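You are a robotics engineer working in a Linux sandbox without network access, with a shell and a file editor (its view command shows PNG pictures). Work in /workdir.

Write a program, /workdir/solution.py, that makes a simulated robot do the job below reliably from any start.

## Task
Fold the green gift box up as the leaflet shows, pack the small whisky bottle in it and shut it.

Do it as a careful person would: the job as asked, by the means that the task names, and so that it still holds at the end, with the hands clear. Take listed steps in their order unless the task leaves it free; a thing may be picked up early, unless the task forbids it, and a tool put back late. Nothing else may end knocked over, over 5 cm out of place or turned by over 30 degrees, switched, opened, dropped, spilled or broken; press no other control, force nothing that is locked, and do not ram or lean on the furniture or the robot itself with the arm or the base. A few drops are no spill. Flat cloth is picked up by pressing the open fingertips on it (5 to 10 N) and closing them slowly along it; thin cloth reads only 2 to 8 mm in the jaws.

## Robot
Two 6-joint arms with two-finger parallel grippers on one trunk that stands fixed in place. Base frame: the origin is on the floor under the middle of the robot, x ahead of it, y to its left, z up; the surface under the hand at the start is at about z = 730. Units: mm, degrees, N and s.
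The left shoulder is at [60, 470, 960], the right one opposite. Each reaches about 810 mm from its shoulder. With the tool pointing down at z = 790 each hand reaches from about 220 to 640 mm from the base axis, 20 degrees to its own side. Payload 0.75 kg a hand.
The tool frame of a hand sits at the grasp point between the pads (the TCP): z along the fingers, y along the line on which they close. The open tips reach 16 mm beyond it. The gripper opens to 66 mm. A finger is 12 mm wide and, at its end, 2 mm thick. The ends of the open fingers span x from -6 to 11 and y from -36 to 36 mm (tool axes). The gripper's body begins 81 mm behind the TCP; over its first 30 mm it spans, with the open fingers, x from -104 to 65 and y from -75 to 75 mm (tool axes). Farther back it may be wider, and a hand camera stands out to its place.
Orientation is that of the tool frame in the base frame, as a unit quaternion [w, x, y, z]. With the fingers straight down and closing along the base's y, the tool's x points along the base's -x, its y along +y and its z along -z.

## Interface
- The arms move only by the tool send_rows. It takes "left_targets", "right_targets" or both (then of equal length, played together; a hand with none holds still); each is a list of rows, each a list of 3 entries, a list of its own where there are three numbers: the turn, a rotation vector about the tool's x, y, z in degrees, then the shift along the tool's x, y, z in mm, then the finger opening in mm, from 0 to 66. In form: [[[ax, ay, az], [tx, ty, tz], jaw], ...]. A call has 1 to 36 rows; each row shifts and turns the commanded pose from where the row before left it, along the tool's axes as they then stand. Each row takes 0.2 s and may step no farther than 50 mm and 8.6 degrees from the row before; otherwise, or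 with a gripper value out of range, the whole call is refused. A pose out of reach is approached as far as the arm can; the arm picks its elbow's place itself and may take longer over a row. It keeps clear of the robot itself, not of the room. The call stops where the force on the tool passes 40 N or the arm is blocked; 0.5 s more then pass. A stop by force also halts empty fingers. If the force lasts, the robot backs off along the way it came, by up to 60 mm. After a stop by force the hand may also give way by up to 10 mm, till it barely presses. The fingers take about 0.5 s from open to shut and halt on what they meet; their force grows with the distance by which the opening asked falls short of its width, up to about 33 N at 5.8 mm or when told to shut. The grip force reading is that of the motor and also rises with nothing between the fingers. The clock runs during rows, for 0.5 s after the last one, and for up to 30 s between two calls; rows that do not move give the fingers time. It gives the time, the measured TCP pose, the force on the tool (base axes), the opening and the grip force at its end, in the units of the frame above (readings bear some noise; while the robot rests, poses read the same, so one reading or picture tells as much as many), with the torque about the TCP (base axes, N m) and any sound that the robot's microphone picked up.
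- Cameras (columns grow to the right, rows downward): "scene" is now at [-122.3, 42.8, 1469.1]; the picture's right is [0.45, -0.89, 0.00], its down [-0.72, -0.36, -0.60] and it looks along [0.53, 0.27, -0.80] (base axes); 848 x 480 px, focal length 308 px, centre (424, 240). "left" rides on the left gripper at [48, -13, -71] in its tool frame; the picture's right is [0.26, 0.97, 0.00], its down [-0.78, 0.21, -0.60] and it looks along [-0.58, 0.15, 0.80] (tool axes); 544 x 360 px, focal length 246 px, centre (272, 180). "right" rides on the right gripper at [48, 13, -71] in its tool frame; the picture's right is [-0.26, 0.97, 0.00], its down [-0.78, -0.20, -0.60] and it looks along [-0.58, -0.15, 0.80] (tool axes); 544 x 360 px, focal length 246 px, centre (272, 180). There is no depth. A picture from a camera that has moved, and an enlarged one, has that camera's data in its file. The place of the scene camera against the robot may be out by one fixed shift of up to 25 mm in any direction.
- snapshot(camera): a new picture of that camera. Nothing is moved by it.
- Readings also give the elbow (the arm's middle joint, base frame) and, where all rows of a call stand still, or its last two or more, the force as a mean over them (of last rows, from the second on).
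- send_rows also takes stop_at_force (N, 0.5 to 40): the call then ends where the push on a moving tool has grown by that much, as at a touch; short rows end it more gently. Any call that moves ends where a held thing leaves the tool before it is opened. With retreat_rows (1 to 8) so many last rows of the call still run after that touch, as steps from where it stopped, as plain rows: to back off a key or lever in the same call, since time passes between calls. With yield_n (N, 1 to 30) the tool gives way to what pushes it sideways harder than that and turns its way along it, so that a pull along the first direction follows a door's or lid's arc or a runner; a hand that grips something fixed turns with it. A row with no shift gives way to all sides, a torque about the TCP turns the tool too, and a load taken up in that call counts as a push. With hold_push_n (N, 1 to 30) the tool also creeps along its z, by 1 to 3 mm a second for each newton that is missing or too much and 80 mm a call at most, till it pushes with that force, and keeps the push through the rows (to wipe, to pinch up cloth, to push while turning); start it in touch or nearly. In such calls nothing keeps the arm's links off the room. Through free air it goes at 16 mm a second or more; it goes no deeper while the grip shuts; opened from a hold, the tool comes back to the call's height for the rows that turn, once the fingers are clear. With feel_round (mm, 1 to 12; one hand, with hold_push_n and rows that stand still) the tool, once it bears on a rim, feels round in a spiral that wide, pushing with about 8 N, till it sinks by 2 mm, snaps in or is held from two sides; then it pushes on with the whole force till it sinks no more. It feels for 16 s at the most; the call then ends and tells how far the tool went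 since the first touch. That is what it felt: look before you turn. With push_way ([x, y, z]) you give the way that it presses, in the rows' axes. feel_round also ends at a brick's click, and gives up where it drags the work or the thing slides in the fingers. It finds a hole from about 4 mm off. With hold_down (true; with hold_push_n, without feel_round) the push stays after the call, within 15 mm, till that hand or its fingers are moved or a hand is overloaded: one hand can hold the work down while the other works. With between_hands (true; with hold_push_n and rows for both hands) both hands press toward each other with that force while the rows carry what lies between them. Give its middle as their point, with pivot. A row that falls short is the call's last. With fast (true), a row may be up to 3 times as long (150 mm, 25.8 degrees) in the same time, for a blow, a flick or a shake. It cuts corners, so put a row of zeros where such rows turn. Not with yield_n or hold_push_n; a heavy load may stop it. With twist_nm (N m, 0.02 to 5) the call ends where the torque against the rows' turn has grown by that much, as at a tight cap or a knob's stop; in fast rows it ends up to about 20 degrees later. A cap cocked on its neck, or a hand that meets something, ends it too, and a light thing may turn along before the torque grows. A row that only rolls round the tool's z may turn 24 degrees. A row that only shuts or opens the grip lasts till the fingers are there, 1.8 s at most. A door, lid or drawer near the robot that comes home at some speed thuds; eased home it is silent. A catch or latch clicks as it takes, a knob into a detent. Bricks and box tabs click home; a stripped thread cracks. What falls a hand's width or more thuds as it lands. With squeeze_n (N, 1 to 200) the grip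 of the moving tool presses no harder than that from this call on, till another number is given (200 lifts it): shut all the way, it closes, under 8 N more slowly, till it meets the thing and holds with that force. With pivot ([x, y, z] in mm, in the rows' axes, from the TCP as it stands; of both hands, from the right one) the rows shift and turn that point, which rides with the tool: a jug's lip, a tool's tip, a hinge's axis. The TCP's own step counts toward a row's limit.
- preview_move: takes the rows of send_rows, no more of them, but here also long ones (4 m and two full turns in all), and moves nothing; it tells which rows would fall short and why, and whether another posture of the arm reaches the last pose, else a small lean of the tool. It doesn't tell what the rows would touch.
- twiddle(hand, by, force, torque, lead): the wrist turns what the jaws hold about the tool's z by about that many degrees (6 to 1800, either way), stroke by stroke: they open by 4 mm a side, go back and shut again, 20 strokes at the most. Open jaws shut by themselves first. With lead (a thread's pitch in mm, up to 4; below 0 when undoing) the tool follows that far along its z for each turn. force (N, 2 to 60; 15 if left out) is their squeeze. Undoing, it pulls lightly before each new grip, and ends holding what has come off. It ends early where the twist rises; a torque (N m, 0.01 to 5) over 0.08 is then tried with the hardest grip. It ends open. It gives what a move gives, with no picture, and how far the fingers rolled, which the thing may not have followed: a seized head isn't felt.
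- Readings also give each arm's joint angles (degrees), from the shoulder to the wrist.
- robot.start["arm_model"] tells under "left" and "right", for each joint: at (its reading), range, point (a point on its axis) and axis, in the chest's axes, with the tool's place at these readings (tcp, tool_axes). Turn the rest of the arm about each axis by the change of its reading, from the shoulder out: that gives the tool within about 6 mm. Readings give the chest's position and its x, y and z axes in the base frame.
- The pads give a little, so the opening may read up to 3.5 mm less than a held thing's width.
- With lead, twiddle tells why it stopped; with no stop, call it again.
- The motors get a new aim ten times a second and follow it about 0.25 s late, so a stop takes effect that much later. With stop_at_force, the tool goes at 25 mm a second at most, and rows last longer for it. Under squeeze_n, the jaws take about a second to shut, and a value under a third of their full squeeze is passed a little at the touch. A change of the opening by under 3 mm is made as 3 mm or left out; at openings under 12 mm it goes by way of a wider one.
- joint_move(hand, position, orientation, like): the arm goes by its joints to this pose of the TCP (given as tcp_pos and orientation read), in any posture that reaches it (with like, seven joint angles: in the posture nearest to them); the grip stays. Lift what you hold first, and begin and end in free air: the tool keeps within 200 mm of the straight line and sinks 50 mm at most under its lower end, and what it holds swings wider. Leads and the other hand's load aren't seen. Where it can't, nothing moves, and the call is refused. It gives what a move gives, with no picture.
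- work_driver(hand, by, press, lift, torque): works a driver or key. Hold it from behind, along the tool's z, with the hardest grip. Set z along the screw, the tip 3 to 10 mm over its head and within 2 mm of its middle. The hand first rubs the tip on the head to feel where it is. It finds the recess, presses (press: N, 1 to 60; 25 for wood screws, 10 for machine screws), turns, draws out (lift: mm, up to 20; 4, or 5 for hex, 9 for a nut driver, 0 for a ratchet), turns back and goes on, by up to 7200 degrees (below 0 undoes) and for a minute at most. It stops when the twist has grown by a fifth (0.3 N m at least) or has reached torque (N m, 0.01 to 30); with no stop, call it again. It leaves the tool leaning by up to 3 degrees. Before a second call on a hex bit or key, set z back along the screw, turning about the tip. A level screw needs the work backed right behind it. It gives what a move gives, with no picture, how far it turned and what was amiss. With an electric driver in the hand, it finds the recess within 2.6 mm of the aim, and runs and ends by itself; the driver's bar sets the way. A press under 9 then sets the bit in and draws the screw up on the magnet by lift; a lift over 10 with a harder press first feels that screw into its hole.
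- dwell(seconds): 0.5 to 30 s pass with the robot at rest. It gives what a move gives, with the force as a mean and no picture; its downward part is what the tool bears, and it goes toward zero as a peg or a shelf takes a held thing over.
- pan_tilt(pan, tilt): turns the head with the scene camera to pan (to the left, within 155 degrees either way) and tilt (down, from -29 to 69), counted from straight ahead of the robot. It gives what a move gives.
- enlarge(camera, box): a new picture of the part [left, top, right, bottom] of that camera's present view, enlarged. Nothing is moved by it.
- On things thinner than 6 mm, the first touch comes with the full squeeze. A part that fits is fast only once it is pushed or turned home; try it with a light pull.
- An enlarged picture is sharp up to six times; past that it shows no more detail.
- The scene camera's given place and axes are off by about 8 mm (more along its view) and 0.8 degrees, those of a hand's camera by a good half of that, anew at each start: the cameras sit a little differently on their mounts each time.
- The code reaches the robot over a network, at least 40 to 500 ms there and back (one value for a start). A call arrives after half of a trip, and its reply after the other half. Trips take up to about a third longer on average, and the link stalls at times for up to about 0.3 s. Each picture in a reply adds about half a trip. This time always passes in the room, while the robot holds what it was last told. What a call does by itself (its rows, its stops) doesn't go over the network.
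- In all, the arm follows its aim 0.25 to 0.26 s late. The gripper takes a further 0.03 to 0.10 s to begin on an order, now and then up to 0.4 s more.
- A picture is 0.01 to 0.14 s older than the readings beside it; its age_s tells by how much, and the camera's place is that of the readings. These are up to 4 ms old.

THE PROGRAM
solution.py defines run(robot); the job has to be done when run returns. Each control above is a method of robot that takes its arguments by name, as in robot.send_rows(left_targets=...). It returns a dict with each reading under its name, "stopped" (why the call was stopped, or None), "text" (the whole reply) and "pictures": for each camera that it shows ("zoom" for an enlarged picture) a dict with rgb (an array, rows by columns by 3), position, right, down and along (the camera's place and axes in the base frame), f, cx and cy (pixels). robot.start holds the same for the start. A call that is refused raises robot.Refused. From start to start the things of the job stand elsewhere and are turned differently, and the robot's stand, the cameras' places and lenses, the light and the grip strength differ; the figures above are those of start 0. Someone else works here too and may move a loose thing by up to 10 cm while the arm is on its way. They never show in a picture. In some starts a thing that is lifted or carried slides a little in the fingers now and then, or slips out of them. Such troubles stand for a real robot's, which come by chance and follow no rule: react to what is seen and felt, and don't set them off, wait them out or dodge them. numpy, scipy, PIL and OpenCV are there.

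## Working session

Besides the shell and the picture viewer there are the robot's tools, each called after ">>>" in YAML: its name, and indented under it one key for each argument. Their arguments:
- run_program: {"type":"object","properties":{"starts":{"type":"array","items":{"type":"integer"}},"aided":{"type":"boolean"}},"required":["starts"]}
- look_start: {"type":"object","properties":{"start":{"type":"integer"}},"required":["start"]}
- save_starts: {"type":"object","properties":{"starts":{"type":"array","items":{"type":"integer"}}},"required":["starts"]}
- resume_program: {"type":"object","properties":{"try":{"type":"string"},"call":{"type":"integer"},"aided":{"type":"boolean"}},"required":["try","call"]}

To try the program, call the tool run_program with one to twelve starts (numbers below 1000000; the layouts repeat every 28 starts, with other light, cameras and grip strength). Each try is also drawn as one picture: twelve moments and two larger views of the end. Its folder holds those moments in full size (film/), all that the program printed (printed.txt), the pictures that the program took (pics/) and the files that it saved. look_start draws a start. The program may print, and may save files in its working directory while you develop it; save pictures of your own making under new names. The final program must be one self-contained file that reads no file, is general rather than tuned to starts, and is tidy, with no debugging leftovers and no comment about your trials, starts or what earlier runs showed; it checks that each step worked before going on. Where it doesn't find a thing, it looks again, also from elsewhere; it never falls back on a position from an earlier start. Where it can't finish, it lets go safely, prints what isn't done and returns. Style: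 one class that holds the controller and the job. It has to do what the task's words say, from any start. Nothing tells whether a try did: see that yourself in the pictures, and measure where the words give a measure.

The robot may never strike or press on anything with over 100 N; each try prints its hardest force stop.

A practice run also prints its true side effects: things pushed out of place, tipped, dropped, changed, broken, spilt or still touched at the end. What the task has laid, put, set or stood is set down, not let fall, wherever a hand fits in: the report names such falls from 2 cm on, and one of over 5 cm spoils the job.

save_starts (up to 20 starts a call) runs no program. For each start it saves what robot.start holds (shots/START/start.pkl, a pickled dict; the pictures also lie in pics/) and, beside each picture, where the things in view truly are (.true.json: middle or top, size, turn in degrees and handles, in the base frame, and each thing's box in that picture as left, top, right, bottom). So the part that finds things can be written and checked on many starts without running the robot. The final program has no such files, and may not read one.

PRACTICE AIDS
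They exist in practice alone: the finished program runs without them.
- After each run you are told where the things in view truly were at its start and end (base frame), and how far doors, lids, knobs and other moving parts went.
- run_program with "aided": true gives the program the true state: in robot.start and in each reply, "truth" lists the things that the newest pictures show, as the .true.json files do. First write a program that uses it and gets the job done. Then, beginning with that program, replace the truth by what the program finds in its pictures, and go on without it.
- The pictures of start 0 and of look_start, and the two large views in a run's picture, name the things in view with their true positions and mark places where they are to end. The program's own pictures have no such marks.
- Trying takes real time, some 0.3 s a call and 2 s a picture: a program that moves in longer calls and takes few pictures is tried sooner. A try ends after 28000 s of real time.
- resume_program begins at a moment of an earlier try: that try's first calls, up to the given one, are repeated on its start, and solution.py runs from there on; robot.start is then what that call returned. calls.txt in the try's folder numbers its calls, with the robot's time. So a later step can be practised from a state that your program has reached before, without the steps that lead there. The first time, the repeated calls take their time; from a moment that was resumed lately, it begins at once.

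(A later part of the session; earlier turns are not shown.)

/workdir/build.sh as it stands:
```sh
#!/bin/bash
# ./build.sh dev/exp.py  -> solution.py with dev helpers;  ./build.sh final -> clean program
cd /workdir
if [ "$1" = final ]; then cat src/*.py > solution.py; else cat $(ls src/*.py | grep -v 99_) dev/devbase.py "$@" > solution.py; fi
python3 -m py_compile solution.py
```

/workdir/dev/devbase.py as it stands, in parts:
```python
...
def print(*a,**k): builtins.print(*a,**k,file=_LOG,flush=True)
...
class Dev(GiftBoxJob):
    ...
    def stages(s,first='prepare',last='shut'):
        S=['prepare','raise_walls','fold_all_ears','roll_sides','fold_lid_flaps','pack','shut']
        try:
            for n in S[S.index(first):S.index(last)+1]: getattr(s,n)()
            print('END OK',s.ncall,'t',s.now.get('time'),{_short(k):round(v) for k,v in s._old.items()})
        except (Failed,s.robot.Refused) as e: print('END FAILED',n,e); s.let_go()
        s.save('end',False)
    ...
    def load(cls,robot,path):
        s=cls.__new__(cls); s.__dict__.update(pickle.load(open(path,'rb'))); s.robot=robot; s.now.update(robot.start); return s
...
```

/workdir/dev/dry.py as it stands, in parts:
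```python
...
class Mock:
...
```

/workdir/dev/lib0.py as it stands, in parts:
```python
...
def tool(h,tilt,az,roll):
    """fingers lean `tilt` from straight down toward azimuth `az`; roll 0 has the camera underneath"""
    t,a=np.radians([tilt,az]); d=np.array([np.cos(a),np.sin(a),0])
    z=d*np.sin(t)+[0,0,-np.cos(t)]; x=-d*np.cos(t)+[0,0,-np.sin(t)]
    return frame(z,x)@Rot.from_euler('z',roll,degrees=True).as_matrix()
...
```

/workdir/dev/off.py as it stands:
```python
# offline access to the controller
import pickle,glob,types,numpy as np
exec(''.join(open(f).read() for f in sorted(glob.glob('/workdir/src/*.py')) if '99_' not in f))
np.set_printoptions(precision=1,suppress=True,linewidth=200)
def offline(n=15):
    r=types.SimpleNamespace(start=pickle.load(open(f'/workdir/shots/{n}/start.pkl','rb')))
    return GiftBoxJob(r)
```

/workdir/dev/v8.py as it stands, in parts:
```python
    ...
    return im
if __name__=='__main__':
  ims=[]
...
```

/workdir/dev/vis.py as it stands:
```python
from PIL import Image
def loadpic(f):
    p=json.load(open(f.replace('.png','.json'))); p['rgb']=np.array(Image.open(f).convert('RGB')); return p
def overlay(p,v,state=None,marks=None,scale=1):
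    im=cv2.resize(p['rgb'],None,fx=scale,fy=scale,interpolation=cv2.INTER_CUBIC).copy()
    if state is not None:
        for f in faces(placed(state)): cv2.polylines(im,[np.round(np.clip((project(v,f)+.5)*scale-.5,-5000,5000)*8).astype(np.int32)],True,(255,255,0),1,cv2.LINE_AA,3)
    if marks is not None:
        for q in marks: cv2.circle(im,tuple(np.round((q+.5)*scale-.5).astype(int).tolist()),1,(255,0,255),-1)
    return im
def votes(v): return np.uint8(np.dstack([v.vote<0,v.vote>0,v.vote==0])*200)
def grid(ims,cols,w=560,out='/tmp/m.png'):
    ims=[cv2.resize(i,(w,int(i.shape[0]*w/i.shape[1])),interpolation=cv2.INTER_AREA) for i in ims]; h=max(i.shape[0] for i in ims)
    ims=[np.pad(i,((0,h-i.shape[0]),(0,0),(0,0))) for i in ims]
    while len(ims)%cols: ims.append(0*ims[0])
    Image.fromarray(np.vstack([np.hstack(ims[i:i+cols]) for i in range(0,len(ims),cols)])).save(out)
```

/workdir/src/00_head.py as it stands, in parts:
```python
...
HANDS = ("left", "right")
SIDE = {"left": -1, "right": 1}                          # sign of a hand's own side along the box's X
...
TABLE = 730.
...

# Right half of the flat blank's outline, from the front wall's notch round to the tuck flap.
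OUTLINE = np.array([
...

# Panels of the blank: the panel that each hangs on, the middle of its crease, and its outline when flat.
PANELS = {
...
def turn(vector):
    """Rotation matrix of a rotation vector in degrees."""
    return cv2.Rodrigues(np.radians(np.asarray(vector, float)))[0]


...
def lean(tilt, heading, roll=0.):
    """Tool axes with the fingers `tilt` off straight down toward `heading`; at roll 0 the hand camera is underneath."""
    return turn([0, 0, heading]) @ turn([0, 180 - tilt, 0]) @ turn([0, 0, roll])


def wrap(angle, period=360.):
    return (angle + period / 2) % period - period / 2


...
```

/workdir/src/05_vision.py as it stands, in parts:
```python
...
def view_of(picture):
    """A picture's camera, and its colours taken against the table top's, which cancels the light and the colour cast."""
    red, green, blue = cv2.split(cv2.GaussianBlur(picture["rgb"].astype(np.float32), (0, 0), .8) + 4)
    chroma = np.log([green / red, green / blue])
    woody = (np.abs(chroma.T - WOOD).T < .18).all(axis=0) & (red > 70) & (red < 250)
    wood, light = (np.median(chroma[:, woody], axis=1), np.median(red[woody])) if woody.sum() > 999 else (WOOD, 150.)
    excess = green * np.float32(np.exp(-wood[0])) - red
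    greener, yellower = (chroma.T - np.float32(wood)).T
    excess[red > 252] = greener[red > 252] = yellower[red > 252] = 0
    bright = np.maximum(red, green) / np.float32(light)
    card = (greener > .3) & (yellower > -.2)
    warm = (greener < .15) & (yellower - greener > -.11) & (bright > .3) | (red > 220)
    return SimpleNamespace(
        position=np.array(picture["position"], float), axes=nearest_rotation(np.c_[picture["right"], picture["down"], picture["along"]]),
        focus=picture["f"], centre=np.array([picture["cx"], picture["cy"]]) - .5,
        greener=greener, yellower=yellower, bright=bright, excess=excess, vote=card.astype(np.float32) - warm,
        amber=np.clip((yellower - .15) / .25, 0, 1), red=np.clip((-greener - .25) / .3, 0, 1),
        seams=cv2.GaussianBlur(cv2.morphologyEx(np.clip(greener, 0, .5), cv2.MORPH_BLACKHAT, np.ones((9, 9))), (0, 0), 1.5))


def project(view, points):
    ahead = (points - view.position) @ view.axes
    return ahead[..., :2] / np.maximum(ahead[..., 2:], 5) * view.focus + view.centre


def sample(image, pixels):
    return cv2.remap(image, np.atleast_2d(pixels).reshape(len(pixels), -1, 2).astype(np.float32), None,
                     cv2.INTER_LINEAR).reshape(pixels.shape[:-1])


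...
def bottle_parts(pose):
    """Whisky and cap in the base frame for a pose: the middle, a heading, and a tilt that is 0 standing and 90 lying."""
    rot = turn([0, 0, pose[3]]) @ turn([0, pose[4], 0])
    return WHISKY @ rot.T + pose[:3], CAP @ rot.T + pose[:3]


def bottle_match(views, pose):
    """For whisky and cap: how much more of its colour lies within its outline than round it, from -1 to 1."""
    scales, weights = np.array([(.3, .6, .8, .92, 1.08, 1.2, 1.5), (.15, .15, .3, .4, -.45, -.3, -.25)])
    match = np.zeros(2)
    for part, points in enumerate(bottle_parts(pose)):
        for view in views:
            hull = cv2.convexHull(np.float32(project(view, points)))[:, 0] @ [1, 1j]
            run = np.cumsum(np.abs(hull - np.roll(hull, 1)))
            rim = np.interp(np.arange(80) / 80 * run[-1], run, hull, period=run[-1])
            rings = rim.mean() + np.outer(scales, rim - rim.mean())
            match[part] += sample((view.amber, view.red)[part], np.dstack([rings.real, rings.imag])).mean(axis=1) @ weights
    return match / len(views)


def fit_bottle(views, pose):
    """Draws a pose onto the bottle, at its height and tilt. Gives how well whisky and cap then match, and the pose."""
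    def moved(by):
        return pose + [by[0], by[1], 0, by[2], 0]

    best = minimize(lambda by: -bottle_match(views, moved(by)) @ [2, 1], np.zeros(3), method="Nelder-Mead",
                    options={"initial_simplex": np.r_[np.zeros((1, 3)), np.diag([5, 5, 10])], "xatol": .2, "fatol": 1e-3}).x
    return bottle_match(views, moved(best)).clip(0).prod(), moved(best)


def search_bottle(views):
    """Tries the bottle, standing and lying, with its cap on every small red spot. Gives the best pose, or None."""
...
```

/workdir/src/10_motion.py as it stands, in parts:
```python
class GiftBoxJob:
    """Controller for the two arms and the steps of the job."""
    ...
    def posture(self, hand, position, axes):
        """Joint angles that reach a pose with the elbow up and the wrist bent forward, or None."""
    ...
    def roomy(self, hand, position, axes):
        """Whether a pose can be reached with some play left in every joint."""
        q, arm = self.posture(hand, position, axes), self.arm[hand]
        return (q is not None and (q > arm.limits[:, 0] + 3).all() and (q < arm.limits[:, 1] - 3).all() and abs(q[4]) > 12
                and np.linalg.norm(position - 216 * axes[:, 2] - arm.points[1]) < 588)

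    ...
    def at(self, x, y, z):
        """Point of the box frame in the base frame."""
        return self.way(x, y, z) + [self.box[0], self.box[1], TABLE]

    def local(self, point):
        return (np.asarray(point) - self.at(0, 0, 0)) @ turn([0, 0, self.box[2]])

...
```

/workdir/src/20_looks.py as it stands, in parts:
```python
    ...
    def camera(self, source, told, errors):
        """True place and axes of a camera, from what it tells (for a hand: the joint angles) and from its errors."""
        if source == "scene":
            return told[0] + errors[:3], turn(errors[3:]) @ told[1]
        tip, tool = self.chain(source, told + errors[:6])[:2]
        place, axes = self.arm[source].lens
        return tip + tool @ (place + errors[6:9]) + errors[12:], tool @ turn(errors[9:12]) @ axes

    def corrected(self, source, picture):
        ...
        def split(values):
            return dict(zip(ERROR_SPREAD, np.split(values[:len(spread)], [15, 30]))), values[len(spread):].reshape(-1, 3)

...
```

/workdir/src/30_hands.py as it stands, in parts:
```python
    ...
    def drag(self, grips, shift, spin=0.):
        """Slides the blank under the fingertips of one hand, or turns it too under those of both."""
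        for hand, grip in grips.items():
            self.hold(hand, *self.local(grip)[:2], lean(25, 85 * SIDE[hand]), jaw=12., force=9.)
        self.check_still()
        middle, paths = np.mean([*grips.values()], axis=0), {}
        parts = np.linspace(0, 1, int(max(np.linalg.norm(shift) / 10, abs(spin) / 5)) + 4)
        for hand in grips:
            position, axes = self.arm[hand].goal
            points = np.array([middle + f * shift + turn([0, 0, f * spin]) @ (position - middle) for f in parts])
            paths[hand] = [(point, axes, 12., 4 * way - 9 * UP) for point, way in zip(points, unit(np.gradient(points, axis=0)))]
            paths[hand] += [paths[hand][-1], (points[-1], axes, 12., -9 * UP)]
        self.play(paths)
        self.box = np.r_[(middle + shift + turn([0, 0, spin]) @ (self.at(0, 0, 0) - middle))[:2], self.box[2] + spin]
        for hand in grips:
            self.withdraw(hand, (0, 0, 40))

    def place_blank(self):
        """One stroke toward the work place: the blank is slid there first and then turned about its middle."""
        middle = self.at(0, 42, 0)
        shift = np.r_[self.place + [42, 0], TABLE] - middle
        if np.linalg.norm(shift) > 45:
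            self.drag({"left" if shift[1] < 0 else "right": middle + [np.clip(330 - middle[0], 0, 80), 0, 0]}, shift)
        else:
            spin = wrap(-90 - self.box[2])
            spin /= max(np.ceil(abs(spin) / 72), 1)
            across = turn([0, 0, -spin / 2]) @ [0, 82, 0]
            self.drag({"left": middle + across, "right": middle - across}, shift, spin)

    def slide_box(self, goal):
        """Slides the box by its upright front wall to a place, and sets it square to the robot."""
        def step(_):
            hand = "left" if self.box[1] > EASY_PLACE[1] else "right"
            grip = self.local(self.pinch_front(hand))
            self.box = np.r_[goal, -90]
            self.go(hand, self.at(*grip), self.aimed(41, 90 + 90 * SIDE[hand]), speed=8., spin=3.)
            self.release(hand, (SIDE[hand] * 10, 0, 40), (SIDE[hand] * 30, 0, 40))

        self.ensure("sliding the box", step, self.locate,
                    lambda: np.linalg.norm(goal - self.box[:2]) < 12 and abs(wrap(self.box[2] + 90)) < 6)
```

View /tmp/m.png

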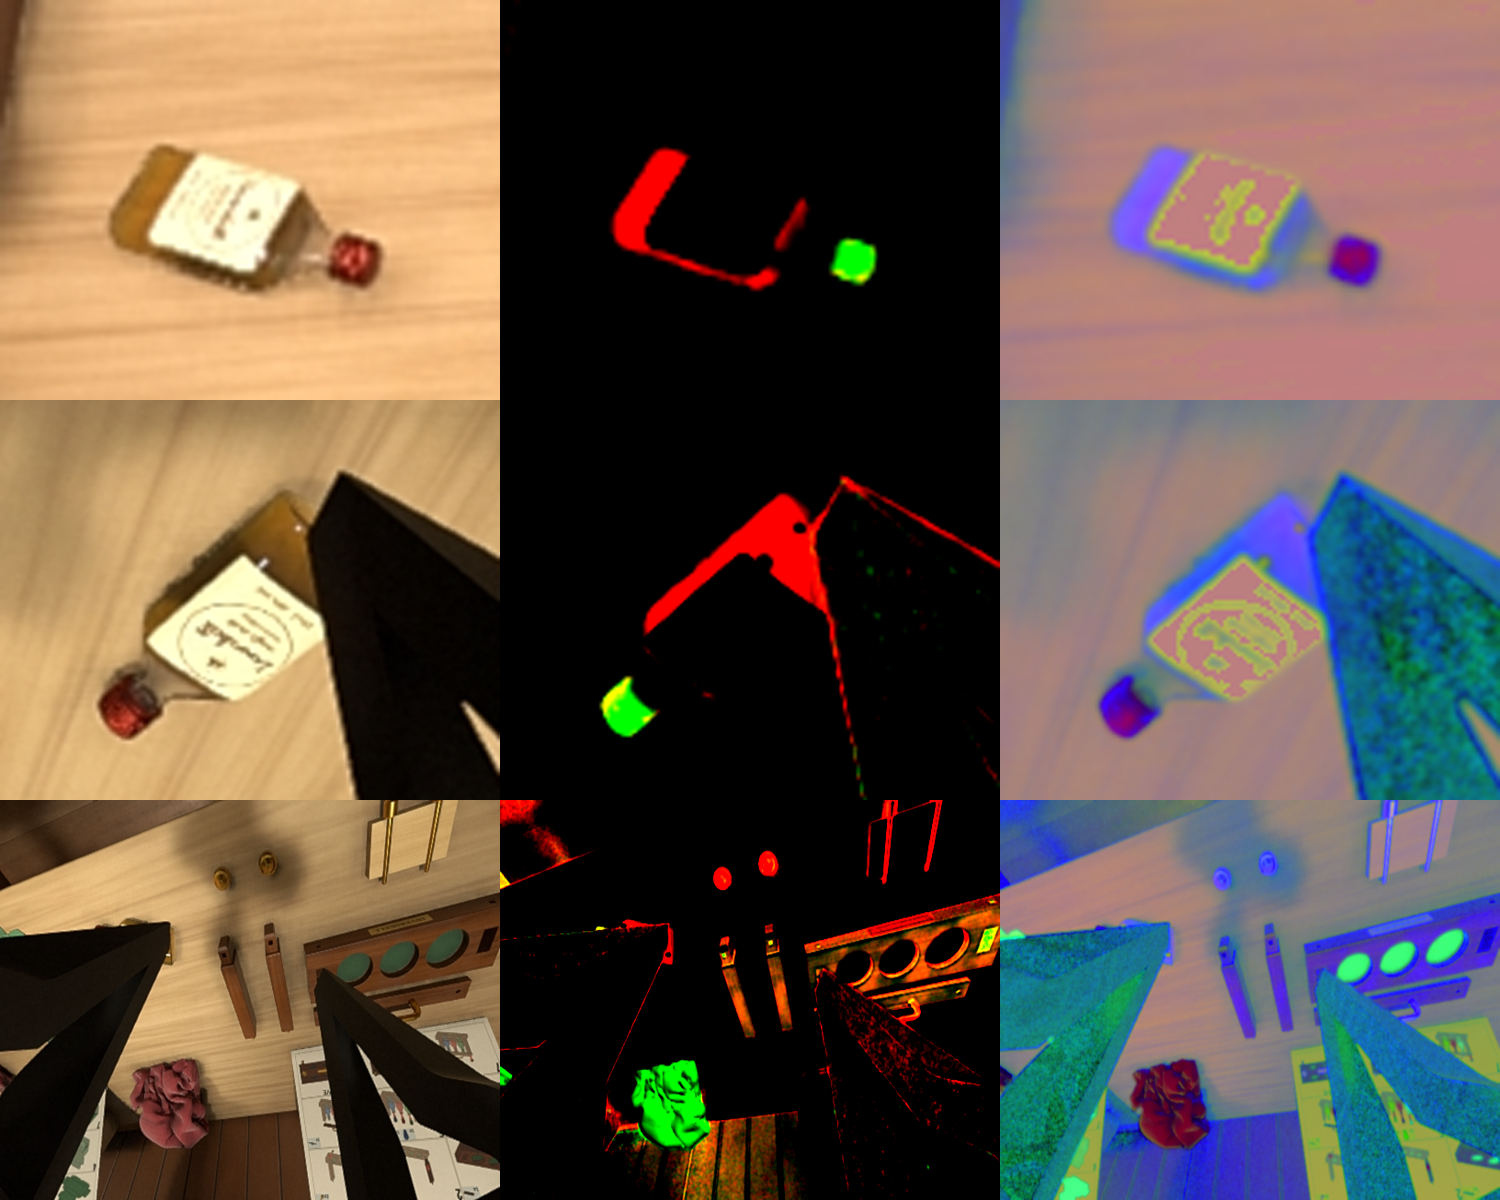

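```bash
cd /workdir && sed -n '/#57 bottle/,/#92/p' runs/047_start4/log.txt | cut -c1-170; cat runs/047_start4/printed.txt | head -20; ls runs/047_start4 runs/047_start9/pics/*.png | tr '\n' ' ' | sed 's#runs/047_start9/pics/##g'
```

```text
#57 bottle [408.9 148.2 745.  246.4  90. ] true (413.0, 149.0, 744.0, -24.0, 90) 
#63 go move_bottle  l at [-223.7  168.2    7.5] miss [ 0.  -0.2  2.5] E [ 1.1  0.7 -3.4] w 65.5
#64 set_jaw grasp  l at [-221.8  168.8    6.6] miss [1.9 0.4 1.6] E [-0.5 -0.1 -1.1] w 0.0
laying the bottle by: the bottle is not in the hand
#71 bottle [483.5 160.1 745.  237.5  90. ] true (488.0, 161.0, 744.0, -32.0, 90) 
#71 == laying the bottle by 1
#77 go move_bottle  l at [-212.5  243.     4.7] miss [-2.9 -1.3 -0.3] E [ 1.7  1.1 -1.1] w 65.9
#78 set_jaw grasp  l at [-210.2  244.8    5.1] miss [-0.7  0.5  0.1] E [ 0.2  0.  -0.2] w 56.7
#79 move_bottle lay_by  l at [-229.9  310.4   16.8] miss [-0.6 -0.8 -0.2] E [ 0.4  0.4 -0.2] w 56.7
#80 settle move_bottle  l at [-228.8  311.5   15.9] miss [ 0.5  0.4 -1.1] E [-0.6 -0.6  1.2] w 56.7
#81 settle move_bottle  l at [-229.1  311.1   15.3] miss [ 0.2 -0.1 -1.7] E [-0.6 -0.5  1.6] w 56.7
#82 settle move_bottle  l at [-229.4  311.    15.2] miss [-0.  -0.2 -1.8] E [-0.4 -0.4  1.5] w 56.7
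#83 settle move_bottle  l at [-230.9  308.6   14.1] miss [-1.6 -2.5 -2.9] E [0.5 0.7 1.5] w 56.7
#84 go set_down  l at [-230.7  309.7   15.8] miss [-1.4 -1.5 -1.2] E [0.7 0.7 0.3] w 56.7
#85 go set_down  l at [-227.7  312.4   15.4] miss [1.6 1.2 3.4] E [-0.1 -0.  -2.2] w 56.7
#86 go set_down  l at [-230.2  312.2    5. ] miss [-0.9  1.   2. ] E [ 0.7  0.4 -1.9] w 56.7
#87 set_jaw set_down  l at [-229.   311.7    5.1] miss [0.4 0.5 2.1] E [ 0.3  0.3 -1.7] w 66.1
#88 go set_down  l at [-228.3  312.2   66.8] miss [1.  1.1 1.8] E [-0.3 -0.3 -1. ] w 66.1
#92 bottle [548.3 200.7 745.  269.8  90. ] true (551.0, 201.0, 744.0, 0.0, 90) 
000_left.png 000_right.png 000_scene.png 003_scene.png 004_zoom.png 006_left.png 009_left.png 012_left.png 014_left.png 017_left.png 021_right.png 024_right.png 028_right.png 031_right.png 034_right.png 037_zoom.png 038_scene.png 039_scene.png 041_zoom.png 042_left.png 045_zoom.png 046_left.png 062_scene.png 064_zoom.png 065_left.png 084_scene.png 086_zoom.png 087_left.png 089_zoom.png 097_zoom.png 103_zoom.png 118_zoom.png 128_zoom.png 129_zoom.png 130_left.png 131_right.png 139_zoom.png 148_zoom.png 149_zoom.png 150_left.png 151_right.png 163_zoom.png 172_zoom.png 180_zoom.png 189_zoom.png 197_zoom.png 206_zoom.png 208_zoom.png 210_left.png 213_left.png 215_left.png 217_left.png 221_left.png 224_right.png 226_right.png 230_right.png 232_right.png 234_right.png 236_zoom.png 237_scene.png  runs/047_start4: calls.txt film film.png log.txt pics printed.txt solution.py state_106.pkl state_36.pkl state_71.pkl state_94.pkl state_end.pkl 
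```

```bash
cd /workdir && cp -r src bak/src_047 && python3 - <<'EOF'
import re
p='src/05_vision.py'; s=open(p).read()
s=s.replace("""    excess[red > 252] = greener[red > 252] = yellower[red > 252] = 0
    bright = np.maximum(red, green) / np.float32(light)
""","""    bright = np.maximum(red, green) / np.float32(light)
    pale = np.clip((greener - yellower - .12) / .1, 0, 1) * (greener < .33) * (bright > .65)
    excess[red > 252] = greener[red > 252] = yellower[red > 252] = 0
""")
s=s.replace("amber=np.clip((yellower - .15) / .25, 0, 1), red=","amber=np.clip((yellower - .15) / .25, 0, 1), pale=pale, red=")
old=s[s.index("def bottle_match"):s.index("def fit_bottle")]
new='''def bottle_match(views, pose):
    """For body and cap: how much more of its colour lies within its outline than round it, from -1 to 1.

    The body is amber, or amber and pale where its label faces the camera."""
    scales, weights = np.array([(.3, .6, .8, .92, 1.08, 1.2, 1.5), (.15, .15, .3, .4, -.45, -.3, -.25)])
    match = np.zeros(2)
    for view in views:
        rings = []
        for points in bottle_parts(pose):
            hull = cv2.convexHull(np.float32(project(view, points)))[:, 0] @ [1, 1j]
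            run = np.cumsum(np.abs(hull - np.roll(hull, 1)))
            rim = np.interp(np.arange(80) / 80 * run[-1], run, hull, period=run[-1])
            grown = rim.mean() + np.outer(scales, rim - rim.mean())
            rings.append(np.dstack([grown.real, grown.imag]))
        amber, pale, red = (sample(image, ring).mean(axis=1) @ weights
                            for image, ring in ((view.amber, rings[0]), (view.pale, rings[0]), (view.red, rings[1])))
        match += amber + np.clip(pale, 0, 4 * max(amber, 0)), red
    return match / len(views)


'''
s=s.replace(old,new); open(p,'w').write(s)
EOF
cat > dev/v9.py <<'EOF'
exec(open('/workdir/dev/off.py').read()); import json,time,sys; exec(open('/workdir/dev/vis.py').read())
def draw(p,v,pose):
    im=p['rgb'].copy()
    if pose is not None:
        for P in bottle_parts(pose): cv2.polylines(im,[np.round(cv2.convexHull(np.float32(project(v,P)))*8).astype(np.int32)],True,(0,255,255),1,cv2.LINE_AA,3)
    return im
class Rb: pass
def job(run,state):
    j=GiftBoxJob.__new__(GiftBoxJob); j.__dict__.update(pickle.load(open(f'/workdir/runs/{run}/state_{state}.pkl','rb'))); return j
def gv(j,run,name):
    p=loadpic(f'/workdir/runs/{run}/pics/{name}.png'); src=name.split('_')[1].replace('zoom','scene')
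    if src!='scene':
        v=view_of(p); pl,ax=j.arm[src].lens; tool=v.axes@ax.T; q=j.posture(src,v.position-tool@pl,tool); j.joints=lambda h:q
    return p,j.corrected(src,p)
if __name__=='__main__':
  ims=[]
  for run,st,sets in (('047_start26',33,(['039_scene'],['041_zoom','042_left'],['061_scene'],['067_scene'],['070_left'],['081_scene'])),
      ('047_start9',36,(['039_scene'],['041_zoom','042_left'],['045_zoom','046_left'],['062_scene'],['064_zoom','065_left'],['084_scene'],['086_zoom','087_left']))):
    j=job(run,st)
    for names in sets:
        pv=[gv(j,run,n) for n in names]; vs=[v for _,v in pv]; t=time.time(); b=search_bottle(vs)
        print(run,names,b,None if b is None else [bottle_match([v],b).round(2).tolist() for v in vs],round(time.time()-t,1))
        ims.append(draw(*pv[-1],b))
  grid(ims,4,480)
EOF
python3 dev/v9.py
```

```text
047_start26 ['039_scene'] [486.4 168.6 796.   91.6   0. ] [[0.58, 0.53]] 0.2
047_start26 ['041_zoom', '042_left'] [490.9 168.2 796.   84.4   0. ] [[0.53, 0.76], [0.55, 0.88]] 0.5
047_start26 ['061_scene'] [404.2 147.8 745.  247.1  90. ] [[0.54, 0.48]] 0.2
047_start26 ['067_scene'] [406.9 150.2 745.  246.9  90. ] [[0.69, 0.46]] 0.1
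047_start26 ['070_left'] [410.8 153.  745.  247.3  90. ] [[0.7, 0.57]] 0.2
047_start26 ['081_scene'] [407.  150.  745.  246.9  90. ] [[0.69, 0.46]] 0.2
047_start9 ['039_scene'] [431.7 312.3 745.   30.3  90. ] [[0.67, 0.84]] 0.2
047_start9 ['041_zoom', '042_left'] [394.7 291.8 796.   51.1   0. ] [[0.76, 0.86], [0.51, 0.63]] 0.6
047_start9 ['045_zoom', '046_left'] [394.8 292.1 796.   50.9   0. ] [[0.78, 0.84], [0.49, 0.66]] 0.4
047_start9 ['062_scene'] [408.4 204.4 745.  244.8  90. ] [[0.66, 0.52]] 0.1
047_start9 ['064_zoom', '065_left'] [405.5 203.7 745.  247.1  90. ] [[0.79, 0.81], [0.86, 0.45]] 0.3
047_start9 ['084_scene'] [546.3 294.7 745.  272.2  90. ] [[0.66, 0.57]] 0.1
047_start9 ['086_zoom', '087_left'] [546.6 295.6 745.  269.8  90. ] [[0.65, 0.74], [0.68, 0.37]] 0.5
```

View /tmp/m.png

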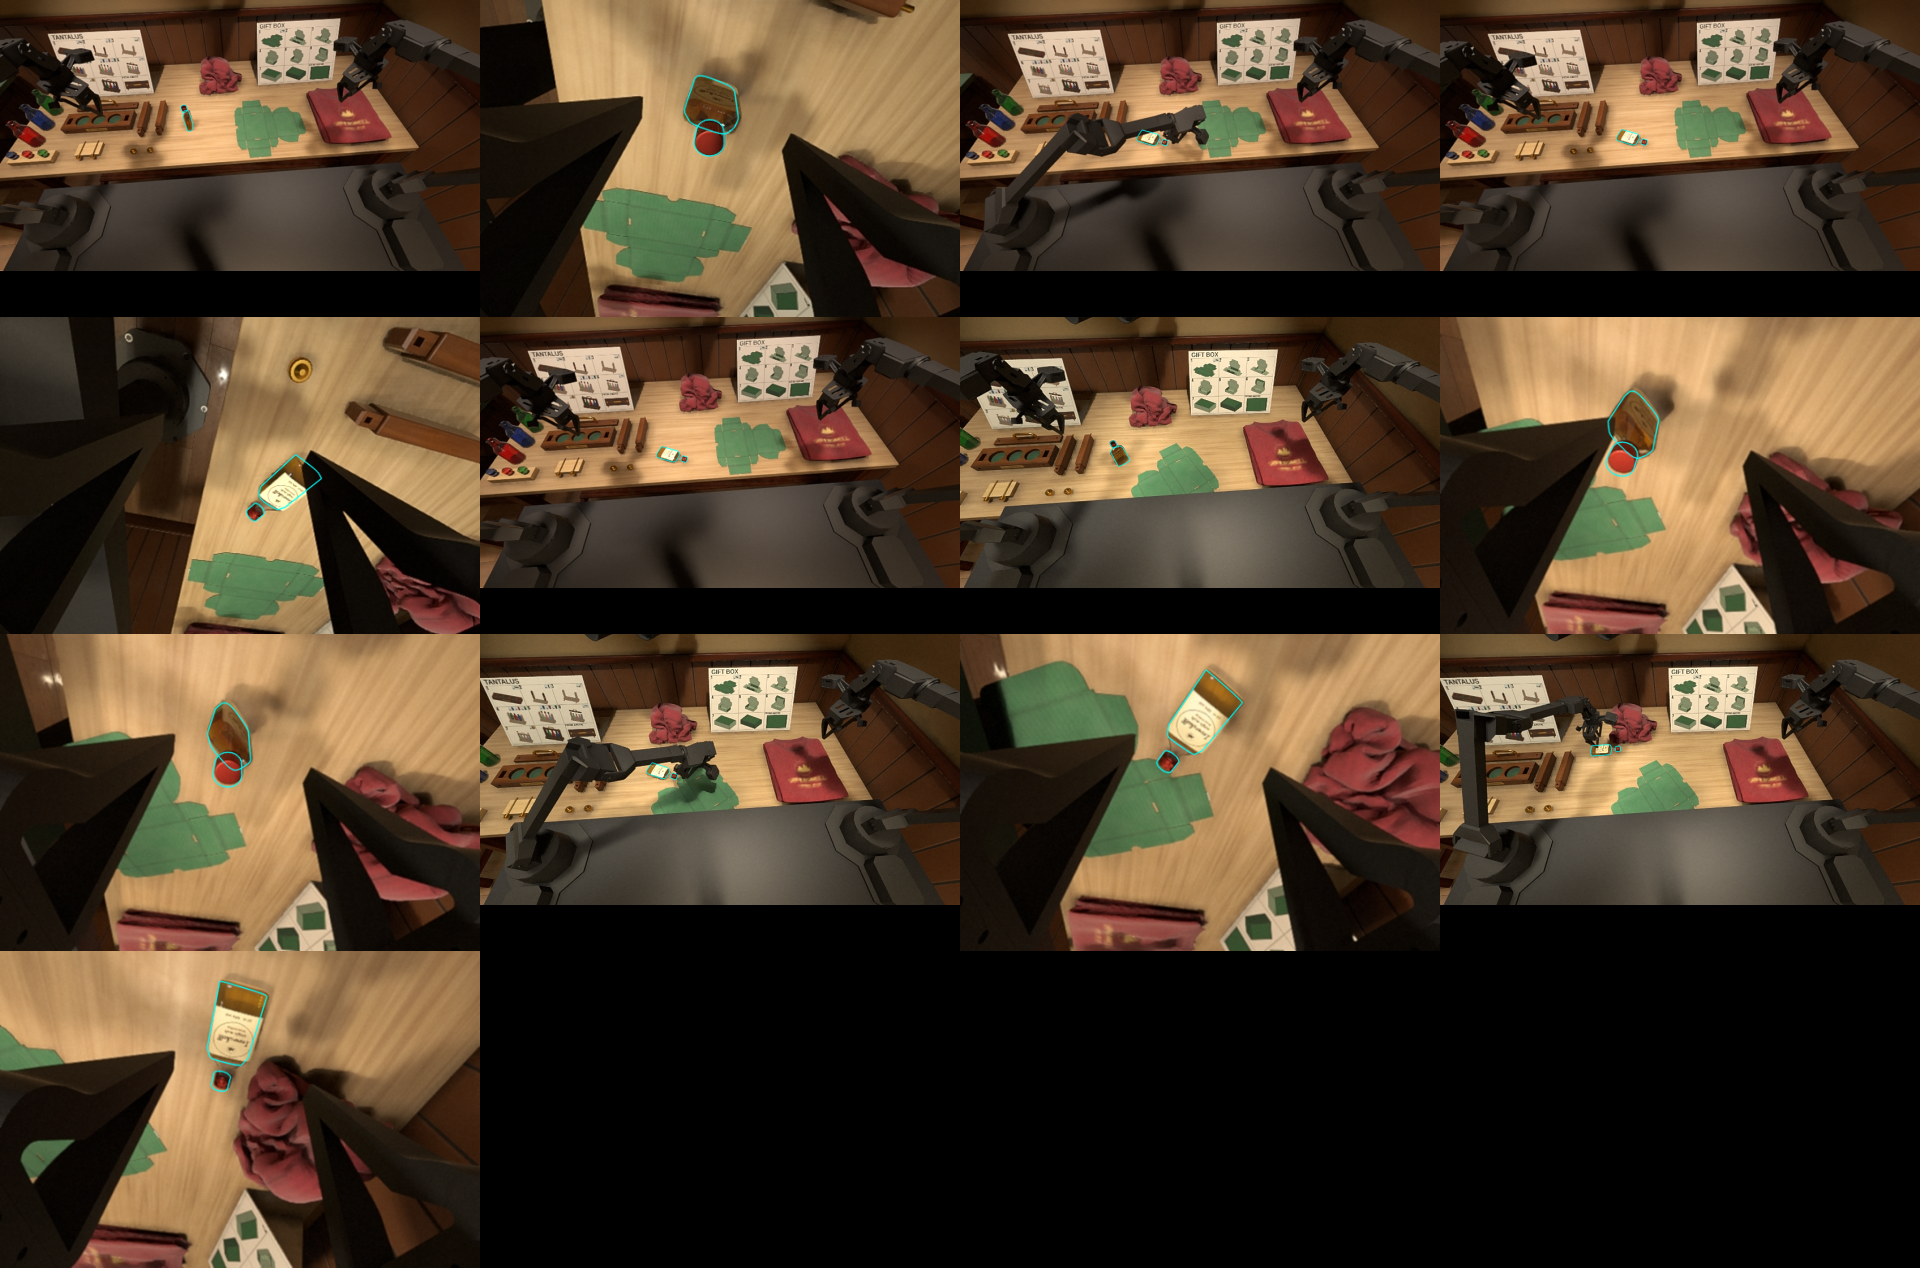

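```bash
cd /workdir && grep -n OUTLINE src/* dev/dry.py dev/stubs.py | cut -c1-140; cat > /tmp/t.py <<'EOF'
exec(open('/workdir/dev/off.py').read()); import json
out=[]
for n in range(32):
    st=pickle.load(open(f'/workdir/shots/{n}/start.pkl','rb')); v=view_of(st['pictures']['scene'])
    T=json.load(open(glob.glob(f'/workdir/shots/{n}/pics/*scene.true.json')[0])); T=T if isinstance(T,list) else T.get('things',T)
    t=[x for x in T if x['name'].endswith('bottle') and 'whisky' in x['name']]
    b=search_bottle([v]); out.append(f"{n}:{'-' if b is None else (int(np.linalg.norm(b[:2]-t[0]['centre'][:2])) if t else '?',int(b[4]),round(bottle_match([v],b).prod(),2).item())}")
print(*out)
EOF
python3 /tmp/t.py; cat dev/stubs.py; cat dev/e30.py dev/e31.py
```

```text
src/00_head.py:37:OUTLINE = np.array([
0:(38, 90, 0.46) 1:(8, 0, 0.26) 2:(42, 90, 0.56) 3:(54, 90, 0.49) 4:(58, 90, 0.13) 5:(37, 90, 0.54) 6:(17, 0, 0.41) 7:(12, 0, 0.3) 8:(21, 0, 0.54) 9:(17, 90, 0.51) 10:(14, 0, 0.29) 11:(36, 90, 0.24) 12:(56, 90, 0.28) 13:(11, 0, 0.26) 14:(52, 90, 0.22) 15:(7, 0, 0.34) 16:- 17:(17, 0, 0.31) 18:(35, 0, 0.33) 19:(14, 0, 0.37) 20:(22, 0, 0.24) 21:(21, 0, 0.43) 22:(52, 90, 0.52) 23:(14, 0, 0.25) 24:(22, 0, 0.43) 25:(31, 0, 0.61) 26:(18, 0, 0.3) 27:(34, 90, 0.6) 28:(57, 90, 0.55) 29:(13, 0, 0.28) 30:(42, 90, 0.56) 31:(26, 90, 0.45)
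def _fb(s):
    if s.bottle is None: b=s.robot.bottle; s.bottle=np.r_[b['centre'],b['yaw']+90,0]
    s.robot.bottle=None
    ax=G['lean'](0,-90); s.play({'left':s.swing('left',s.within_reach('left',np.r_[s.bottle[:2],925]+45*ax[:,0],ax),ax,66.)})
D.find_bottle=_fb; D.check_still=lambda s:None; D.check_grasp=lambda s,a,b:None
_lay=D.lay_bottle
def _l(s): _lay(s); s.bottle=np.r_[np.array([440,s.place[1]+225,745])+79*G['lean'](90,-115)[:,2],-115,90]
D.lay_bottle=_l
G['work_spot']=lambda v,b:np.array(eval(os.environ.get('SPOT','392,15')),float)
G['fit_bottle']=lambda v,p:(1,p)
def run(robot):
    Dev(robot).stages()
def run(robot):
    j=Dev(robot); j.VERBOSE=('lay_bottle','move_bottle','set_down','drag'); j.stages('prepare','prepare')
```

```bash
cd /workdir && python3 - <<'EOF'
p='src/00_head.py'; s=open(p).read()
old=s[s.index("# Right half of the flat blank's outline"):s.index("# Panels of the blank")]
new='''# Rough outline of the flat blank.
OUTLINE = np.array([(0, -81), (11, -92), (100, -90), (124, -75), (124, -48), (167, -45), (167, 45), (124, 48), (124, 75),
                    (100, 90), (78, 94), (105, 135), (105, 175), (68, 190), (65, 216), (46, 228)])
OUTLINE = np.float32([*OUTLINE, *OUTLINE[::-1] * [-1, 1]])

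'''
s=s.replace(old,new); open(p,'w').write(s)
p='src/30_hands.py'; s=open(p).read()
s=s.replace("middle, paths = np.mean([*grips.values()], axis=0), {}","middle, paths = self.at(0, 42, 0), {}")
s=s.replace("""            across = turn([0, 0, -spin / 2]) @ [0, 82, 0]
            self.drag({"left": middle + across, "right": middle - across}, shift, spin)
""","""            spoke = np.outer(range(135, 0, -5), turn([0, 0, -spin / 2])[:, 1])      # near the middle, fingers would slip
            self.drag({hand: next(point for point in middle - side * spoke
                                  if cv2.pointPolygonTest(OUTLINE, self.local(point)[:2].tolist(), True) > 16)
                       for hand, side in SIDE.items()}, shift, spin)
""")
open(p,'w').write(s)
EOF
(time SPOT=392,15 LIM=10 python3 dev/dry.py -q 0 3 9 26 12 20) 2>&1 | tail -30 | cut -c1-200;  SPOT=358,-38 LIM=10 python3 dev/dry.py -q 4 9 22 | tail -12| cut -c1-200; SPOT=402,68 LIM=10 python3 dev/dry.py -q 4 9 22 | tail -12| cut -c1-200
```

```text
0 ok: calls 95 time 220 {}
3 ok: calls 105 time 242 {}
9 ok: calls 105 time 240 {}
26 ok: calls 105 time 241 {}
12 ok: calls 95 time 219 {}
20 ok: calls 95 time 217 {}

real	0m18.890s
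user	0m18.954s
sys	0m0.120s
4 ok: calls 94 time 219 {}
9 ok: calls 104 time 242 {}
22 ok: calls 104 time 243 {}
4 ok: calls 94 time 222 {}
9 ok: calls 105 time 229 {}
22 ok: calls 104 time 242 {}
```

```bash
cd /workdir && ./build.sh dev/e30.py && SPOT=392,15 LIM=10 python3 dev/dry.py -q 0 3 9 26 2>&1 | tail -30 | cut -c1-250;  SPOT=358,-38 LIM=10 python3 dev/dry.py -q 4 22 | tail -12| cut -c1-250; SPOT=402,68 LIM=10 python3 dev/dry.py -q  9 22 | tail -12| cut -c1-250
```

```text
0 ok: calls 289 time 700 {'box left': (-3, 'fold_wing', 216), 'box right': (-3, 'fold_tuck', 253), 'tees right': (0, 'roll_side', 184), 'hands': (9, 'roll_side', 191)}
3 ok: calls 299 time 722 {'box left': (-3, 'fold_wing', 226), 'box right': (-3, 'fold_tuck', 263), 'tees right': (0, 'roll_side', 194), 'hands': (9, 'roll_side', 201)}
9 ok: calls 299 time 720 {'box left': (-3, 'fold_wing', 226), 'box right': (-3, 'fold_tuck', 263), 'tees right': (0, 'roll_side', 194), 'hands': (9, 'roll_side', 201)}
26 ok: calls 299 time 721 {'box left': (-3, 'fold_wing', 226), 'box right': (-3, 'fold_tuck', 263), 'tees right': (0, 'roll_side', 194), 'hands': (9, 'roll_side', 201)}
4 ok: calls 304 time 731 {'plate right': (10, 'fold_front', 103), 'box left': (-3, 'fold_wing', 231), 'box right': (-3, 'fold_tuck', 268), 'tees right': (0, 'roll_side', 191), 'hands': (9, 'roll_side', 198)}
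22 ok: calls 314 time 755 {'plate right': (10, 'fold_front', 113), 'box left': (-3, 'fold_wing', 241), 'box right': (-3, 'fold_tuck', 278), 'tees right': (0, 'roll_side', 201), 'hands': (9, 'roll_side', 208)}
9 ok: calls 105 time 229 {}
22 ok: calls 314 time 755 {'box left': (-3, 'fold_wing', 241), 'box right': (-3, 'fold_tuck', 278), 'tees right': (0, 'roll_side', 201), 'hands': (9, 'roll_side', 208)}
```

```bash
cd /workdir && SPOT=402,68 LIM=10 python3 dev/dry.py -q  9 | tail -12| cut -c1-250; grep -v "^#[0-9]* box" /tmp/dry/log.txt | tail -20 | cut -c1-200; sed -n 1,200p dev/dry.py | grep -n "ok" 
```

```text
9 ok: calls 105 time 229 {}
  !! 50 heard: click
#52 == placing the blank 3
placing the blank: the right hand cannot reach [463.  66. 734.]
  !! 55 heard: click
#57 == placing the blank 4
placing the blank: the right hand cannot reach [463.  66. 734.]
  !! 60 heard: click
#62 == placing the blank 5
placing the blank: the right hand cannot reach [463.  66. 734.]
  !! 65 heard: click
#67 == placing the blank 6
placing the blank: the right hand cannot reach [463.  66. 734.]
  !! 70 heard: click
#72 == placing the blank 7
placing the blank: the right hand cannot reach [463.  66. 734.]
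  !! 75 heard: click
#77 == placing the blank 8
placing the blank: the right hand cannot reach [463.  66. 734.]
  !! 80 heard: click
END FAILED prepare placing the blank did not come right
5:os.makedirs('/tmp/dry',exist_ok=True); src=open('/workdir/solution.py').read()
72:D.locate=locate; D.look=lambda s,source,*a,**k:(s.robot.rep(),types.SimpleNamespace(source=source))[1]; D.sighting=lambda s,v:v; D.adjust=lambda s:None; D.peek=lambda s,*a,**k:None
80:    try: G['run'](m); print(arg[-22:],'ok: calls',m.n,'time',round(m.t),m.worst)
```

```bash
cd /workdir && python3 - <<'EOF'
p='src/30_hands.py'; s=open(p).read()
old=s[s.index("    def place_blank"):s.index("    def slide_box")]
new='''    def place_blank(self):
        """One stroke toward the work place: the blank is slid there first and then turned about its middle."""
        middle, spin = self.at(0, 42, 0), wrap(-90 - self.box[2])
        shift = np.r_[self.place + [42, 0], TABLE] - middle
        spin /= max(np.ceil(abs(spin) / 72), 1)
        spoke = np.outer(range(135, 0, -5), turn([0, 0, -spin / 2])[:, 1])          # near the middle, fingers would slip
        grips = {hand: next(point for point in middle - side * spoke
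                            if cv2.pointPolygonTest(OUTLINE, self.local(point)[:2].tolist(), True) > 16)
                 for hand, side in SIDE.items()}
        if np.linalg.norm(shift) < 45 and abs(spin) > 3 and all(self.roomy(hand, grips[hand], DRAG[hand]) for hand in HANDS):
            self.drag(grips, shift, spin)
        else:
            hand, grip = HANDS[int(middle[1] < 0)], middle + [np.clip(330 - middle[0], 0, 80), 0, 0]
            parts = [f for f in np.linspace(1, .1, 10) if self.roomy(hand, grip + f * shift, DRAG[hand])]
            self.drag({hand: grip}, max(parts, default=1) * shift)

'''
s=s.replace(old,new).replace("lean(25, 85 * SIDE[hand]), jaw=12., force=9.)","DRAG[hand], jaw=12., force=9.)"); open(p,'w').write(s)
p='src/00_head.py'; s=open(p).read()
s=s.replace('''def wrap(angle''','''DRAG = {hand: lean(25, 85 * side) for hand, side in SIDE.items()}      # tool axes for sliding the blank


def wrap(angle'''); open(p,'w').write(s)
EOF
sed -i 's/^D.locate=locate;/D.locate=locate;/' dev/dry.py; sed -n 76,90p dev/dry.py
```

```text
    G['JOB']=s; a=s.arm[h]; a.bias=a.bias*0; a.band=a.band*0; return _row(s,h,position,axes,jaw,push*0+1e-9*push)
G['GiftBoxJob'].row=row
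for arg in args:
    m=Mock(arg)
    try: G['run'](m); print(arg[-22:],'ok: calls',m.n,'time',round(m.t),m.worst)
    except G['Failed'] as e: print(arg,'FAILED',e,m.n,m.worst)
```

```bash
cd /workdir && python3 - <<'EOF'
p='dev/dry.py'; s=open(p).read()
s=s.replace("print(arg[-22:],'ok: calls'","print(arg[-22:],open('log.txt').read().split('\\nEND')[-1][:40].split('\\n')[0] if '\\nEND FAILED' in open('log.txt').read() else 'ok','calls'")
s=s.replace("    m=Mock(arg)\n    try:","    m=Mock(arg); G['_LOG'].seek(0); G['_LOG'].truncate()\n    try:")
open(p,'w').write(s)
EOF
./build.sh dev/e31.py; (SPOT=402,68 LIM=10 python3 dev/dry.py -q $(seq 0 27) | grep -v "ok calls.*{}" | cut -c1-200); (SPOT=358,-38 LIM=10 python3 dev/dry.py -q $(seq 0 27) | grep -v "ok calls.*{}" | cut -c1-200); echo done
```

```text
2 ok calls 94 time 223 {'tees right': (0, 'place_blank', 53)}
5 ok calls 94 time 224 {'tees right': (0, 'place_blank', 53)}
10 ok calls 94 time 224 {'tees right': (0, 'place_blank', 52)}
19 ok calls 104 time 246 {'tees right': (8, 'place_blank', 54)}
21 ok calls 94 time 226 {'tees right': (0, 'place_blank', 53)}
24 ok calls 94 time 224 {'tees right': (0, 'place_blank', 53)}
26 ok calls 104 time 244 {'tees right': (0, 'place_blank', 53)}
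done
```

```bash
cd /workdir && cat > dev/e32.py <<'EOF'
def run(robot):
    j=Dev(robot); j.VERBOSE=('drag','fold_front','lift_back','bend_back','fold_ears','roll_side','fold_wing','fold_tuck','pack_bottle','shut_lid','slide_box'); j.stages()
EOF
./build.sh dev/e32.py && SPOT=392,15 LIM=10 python3 dev/dry.py -q 26 | cut -c1-200
```

```text
26 ok calls 299 time 721 {'box left': (-3, 'fold_wing', 226), 'box right': (-3, 'fold_tuck', 263), 'tees right': (0, 'roll_side', 194), 'hands': (9, 'roll_side', 201)}
```

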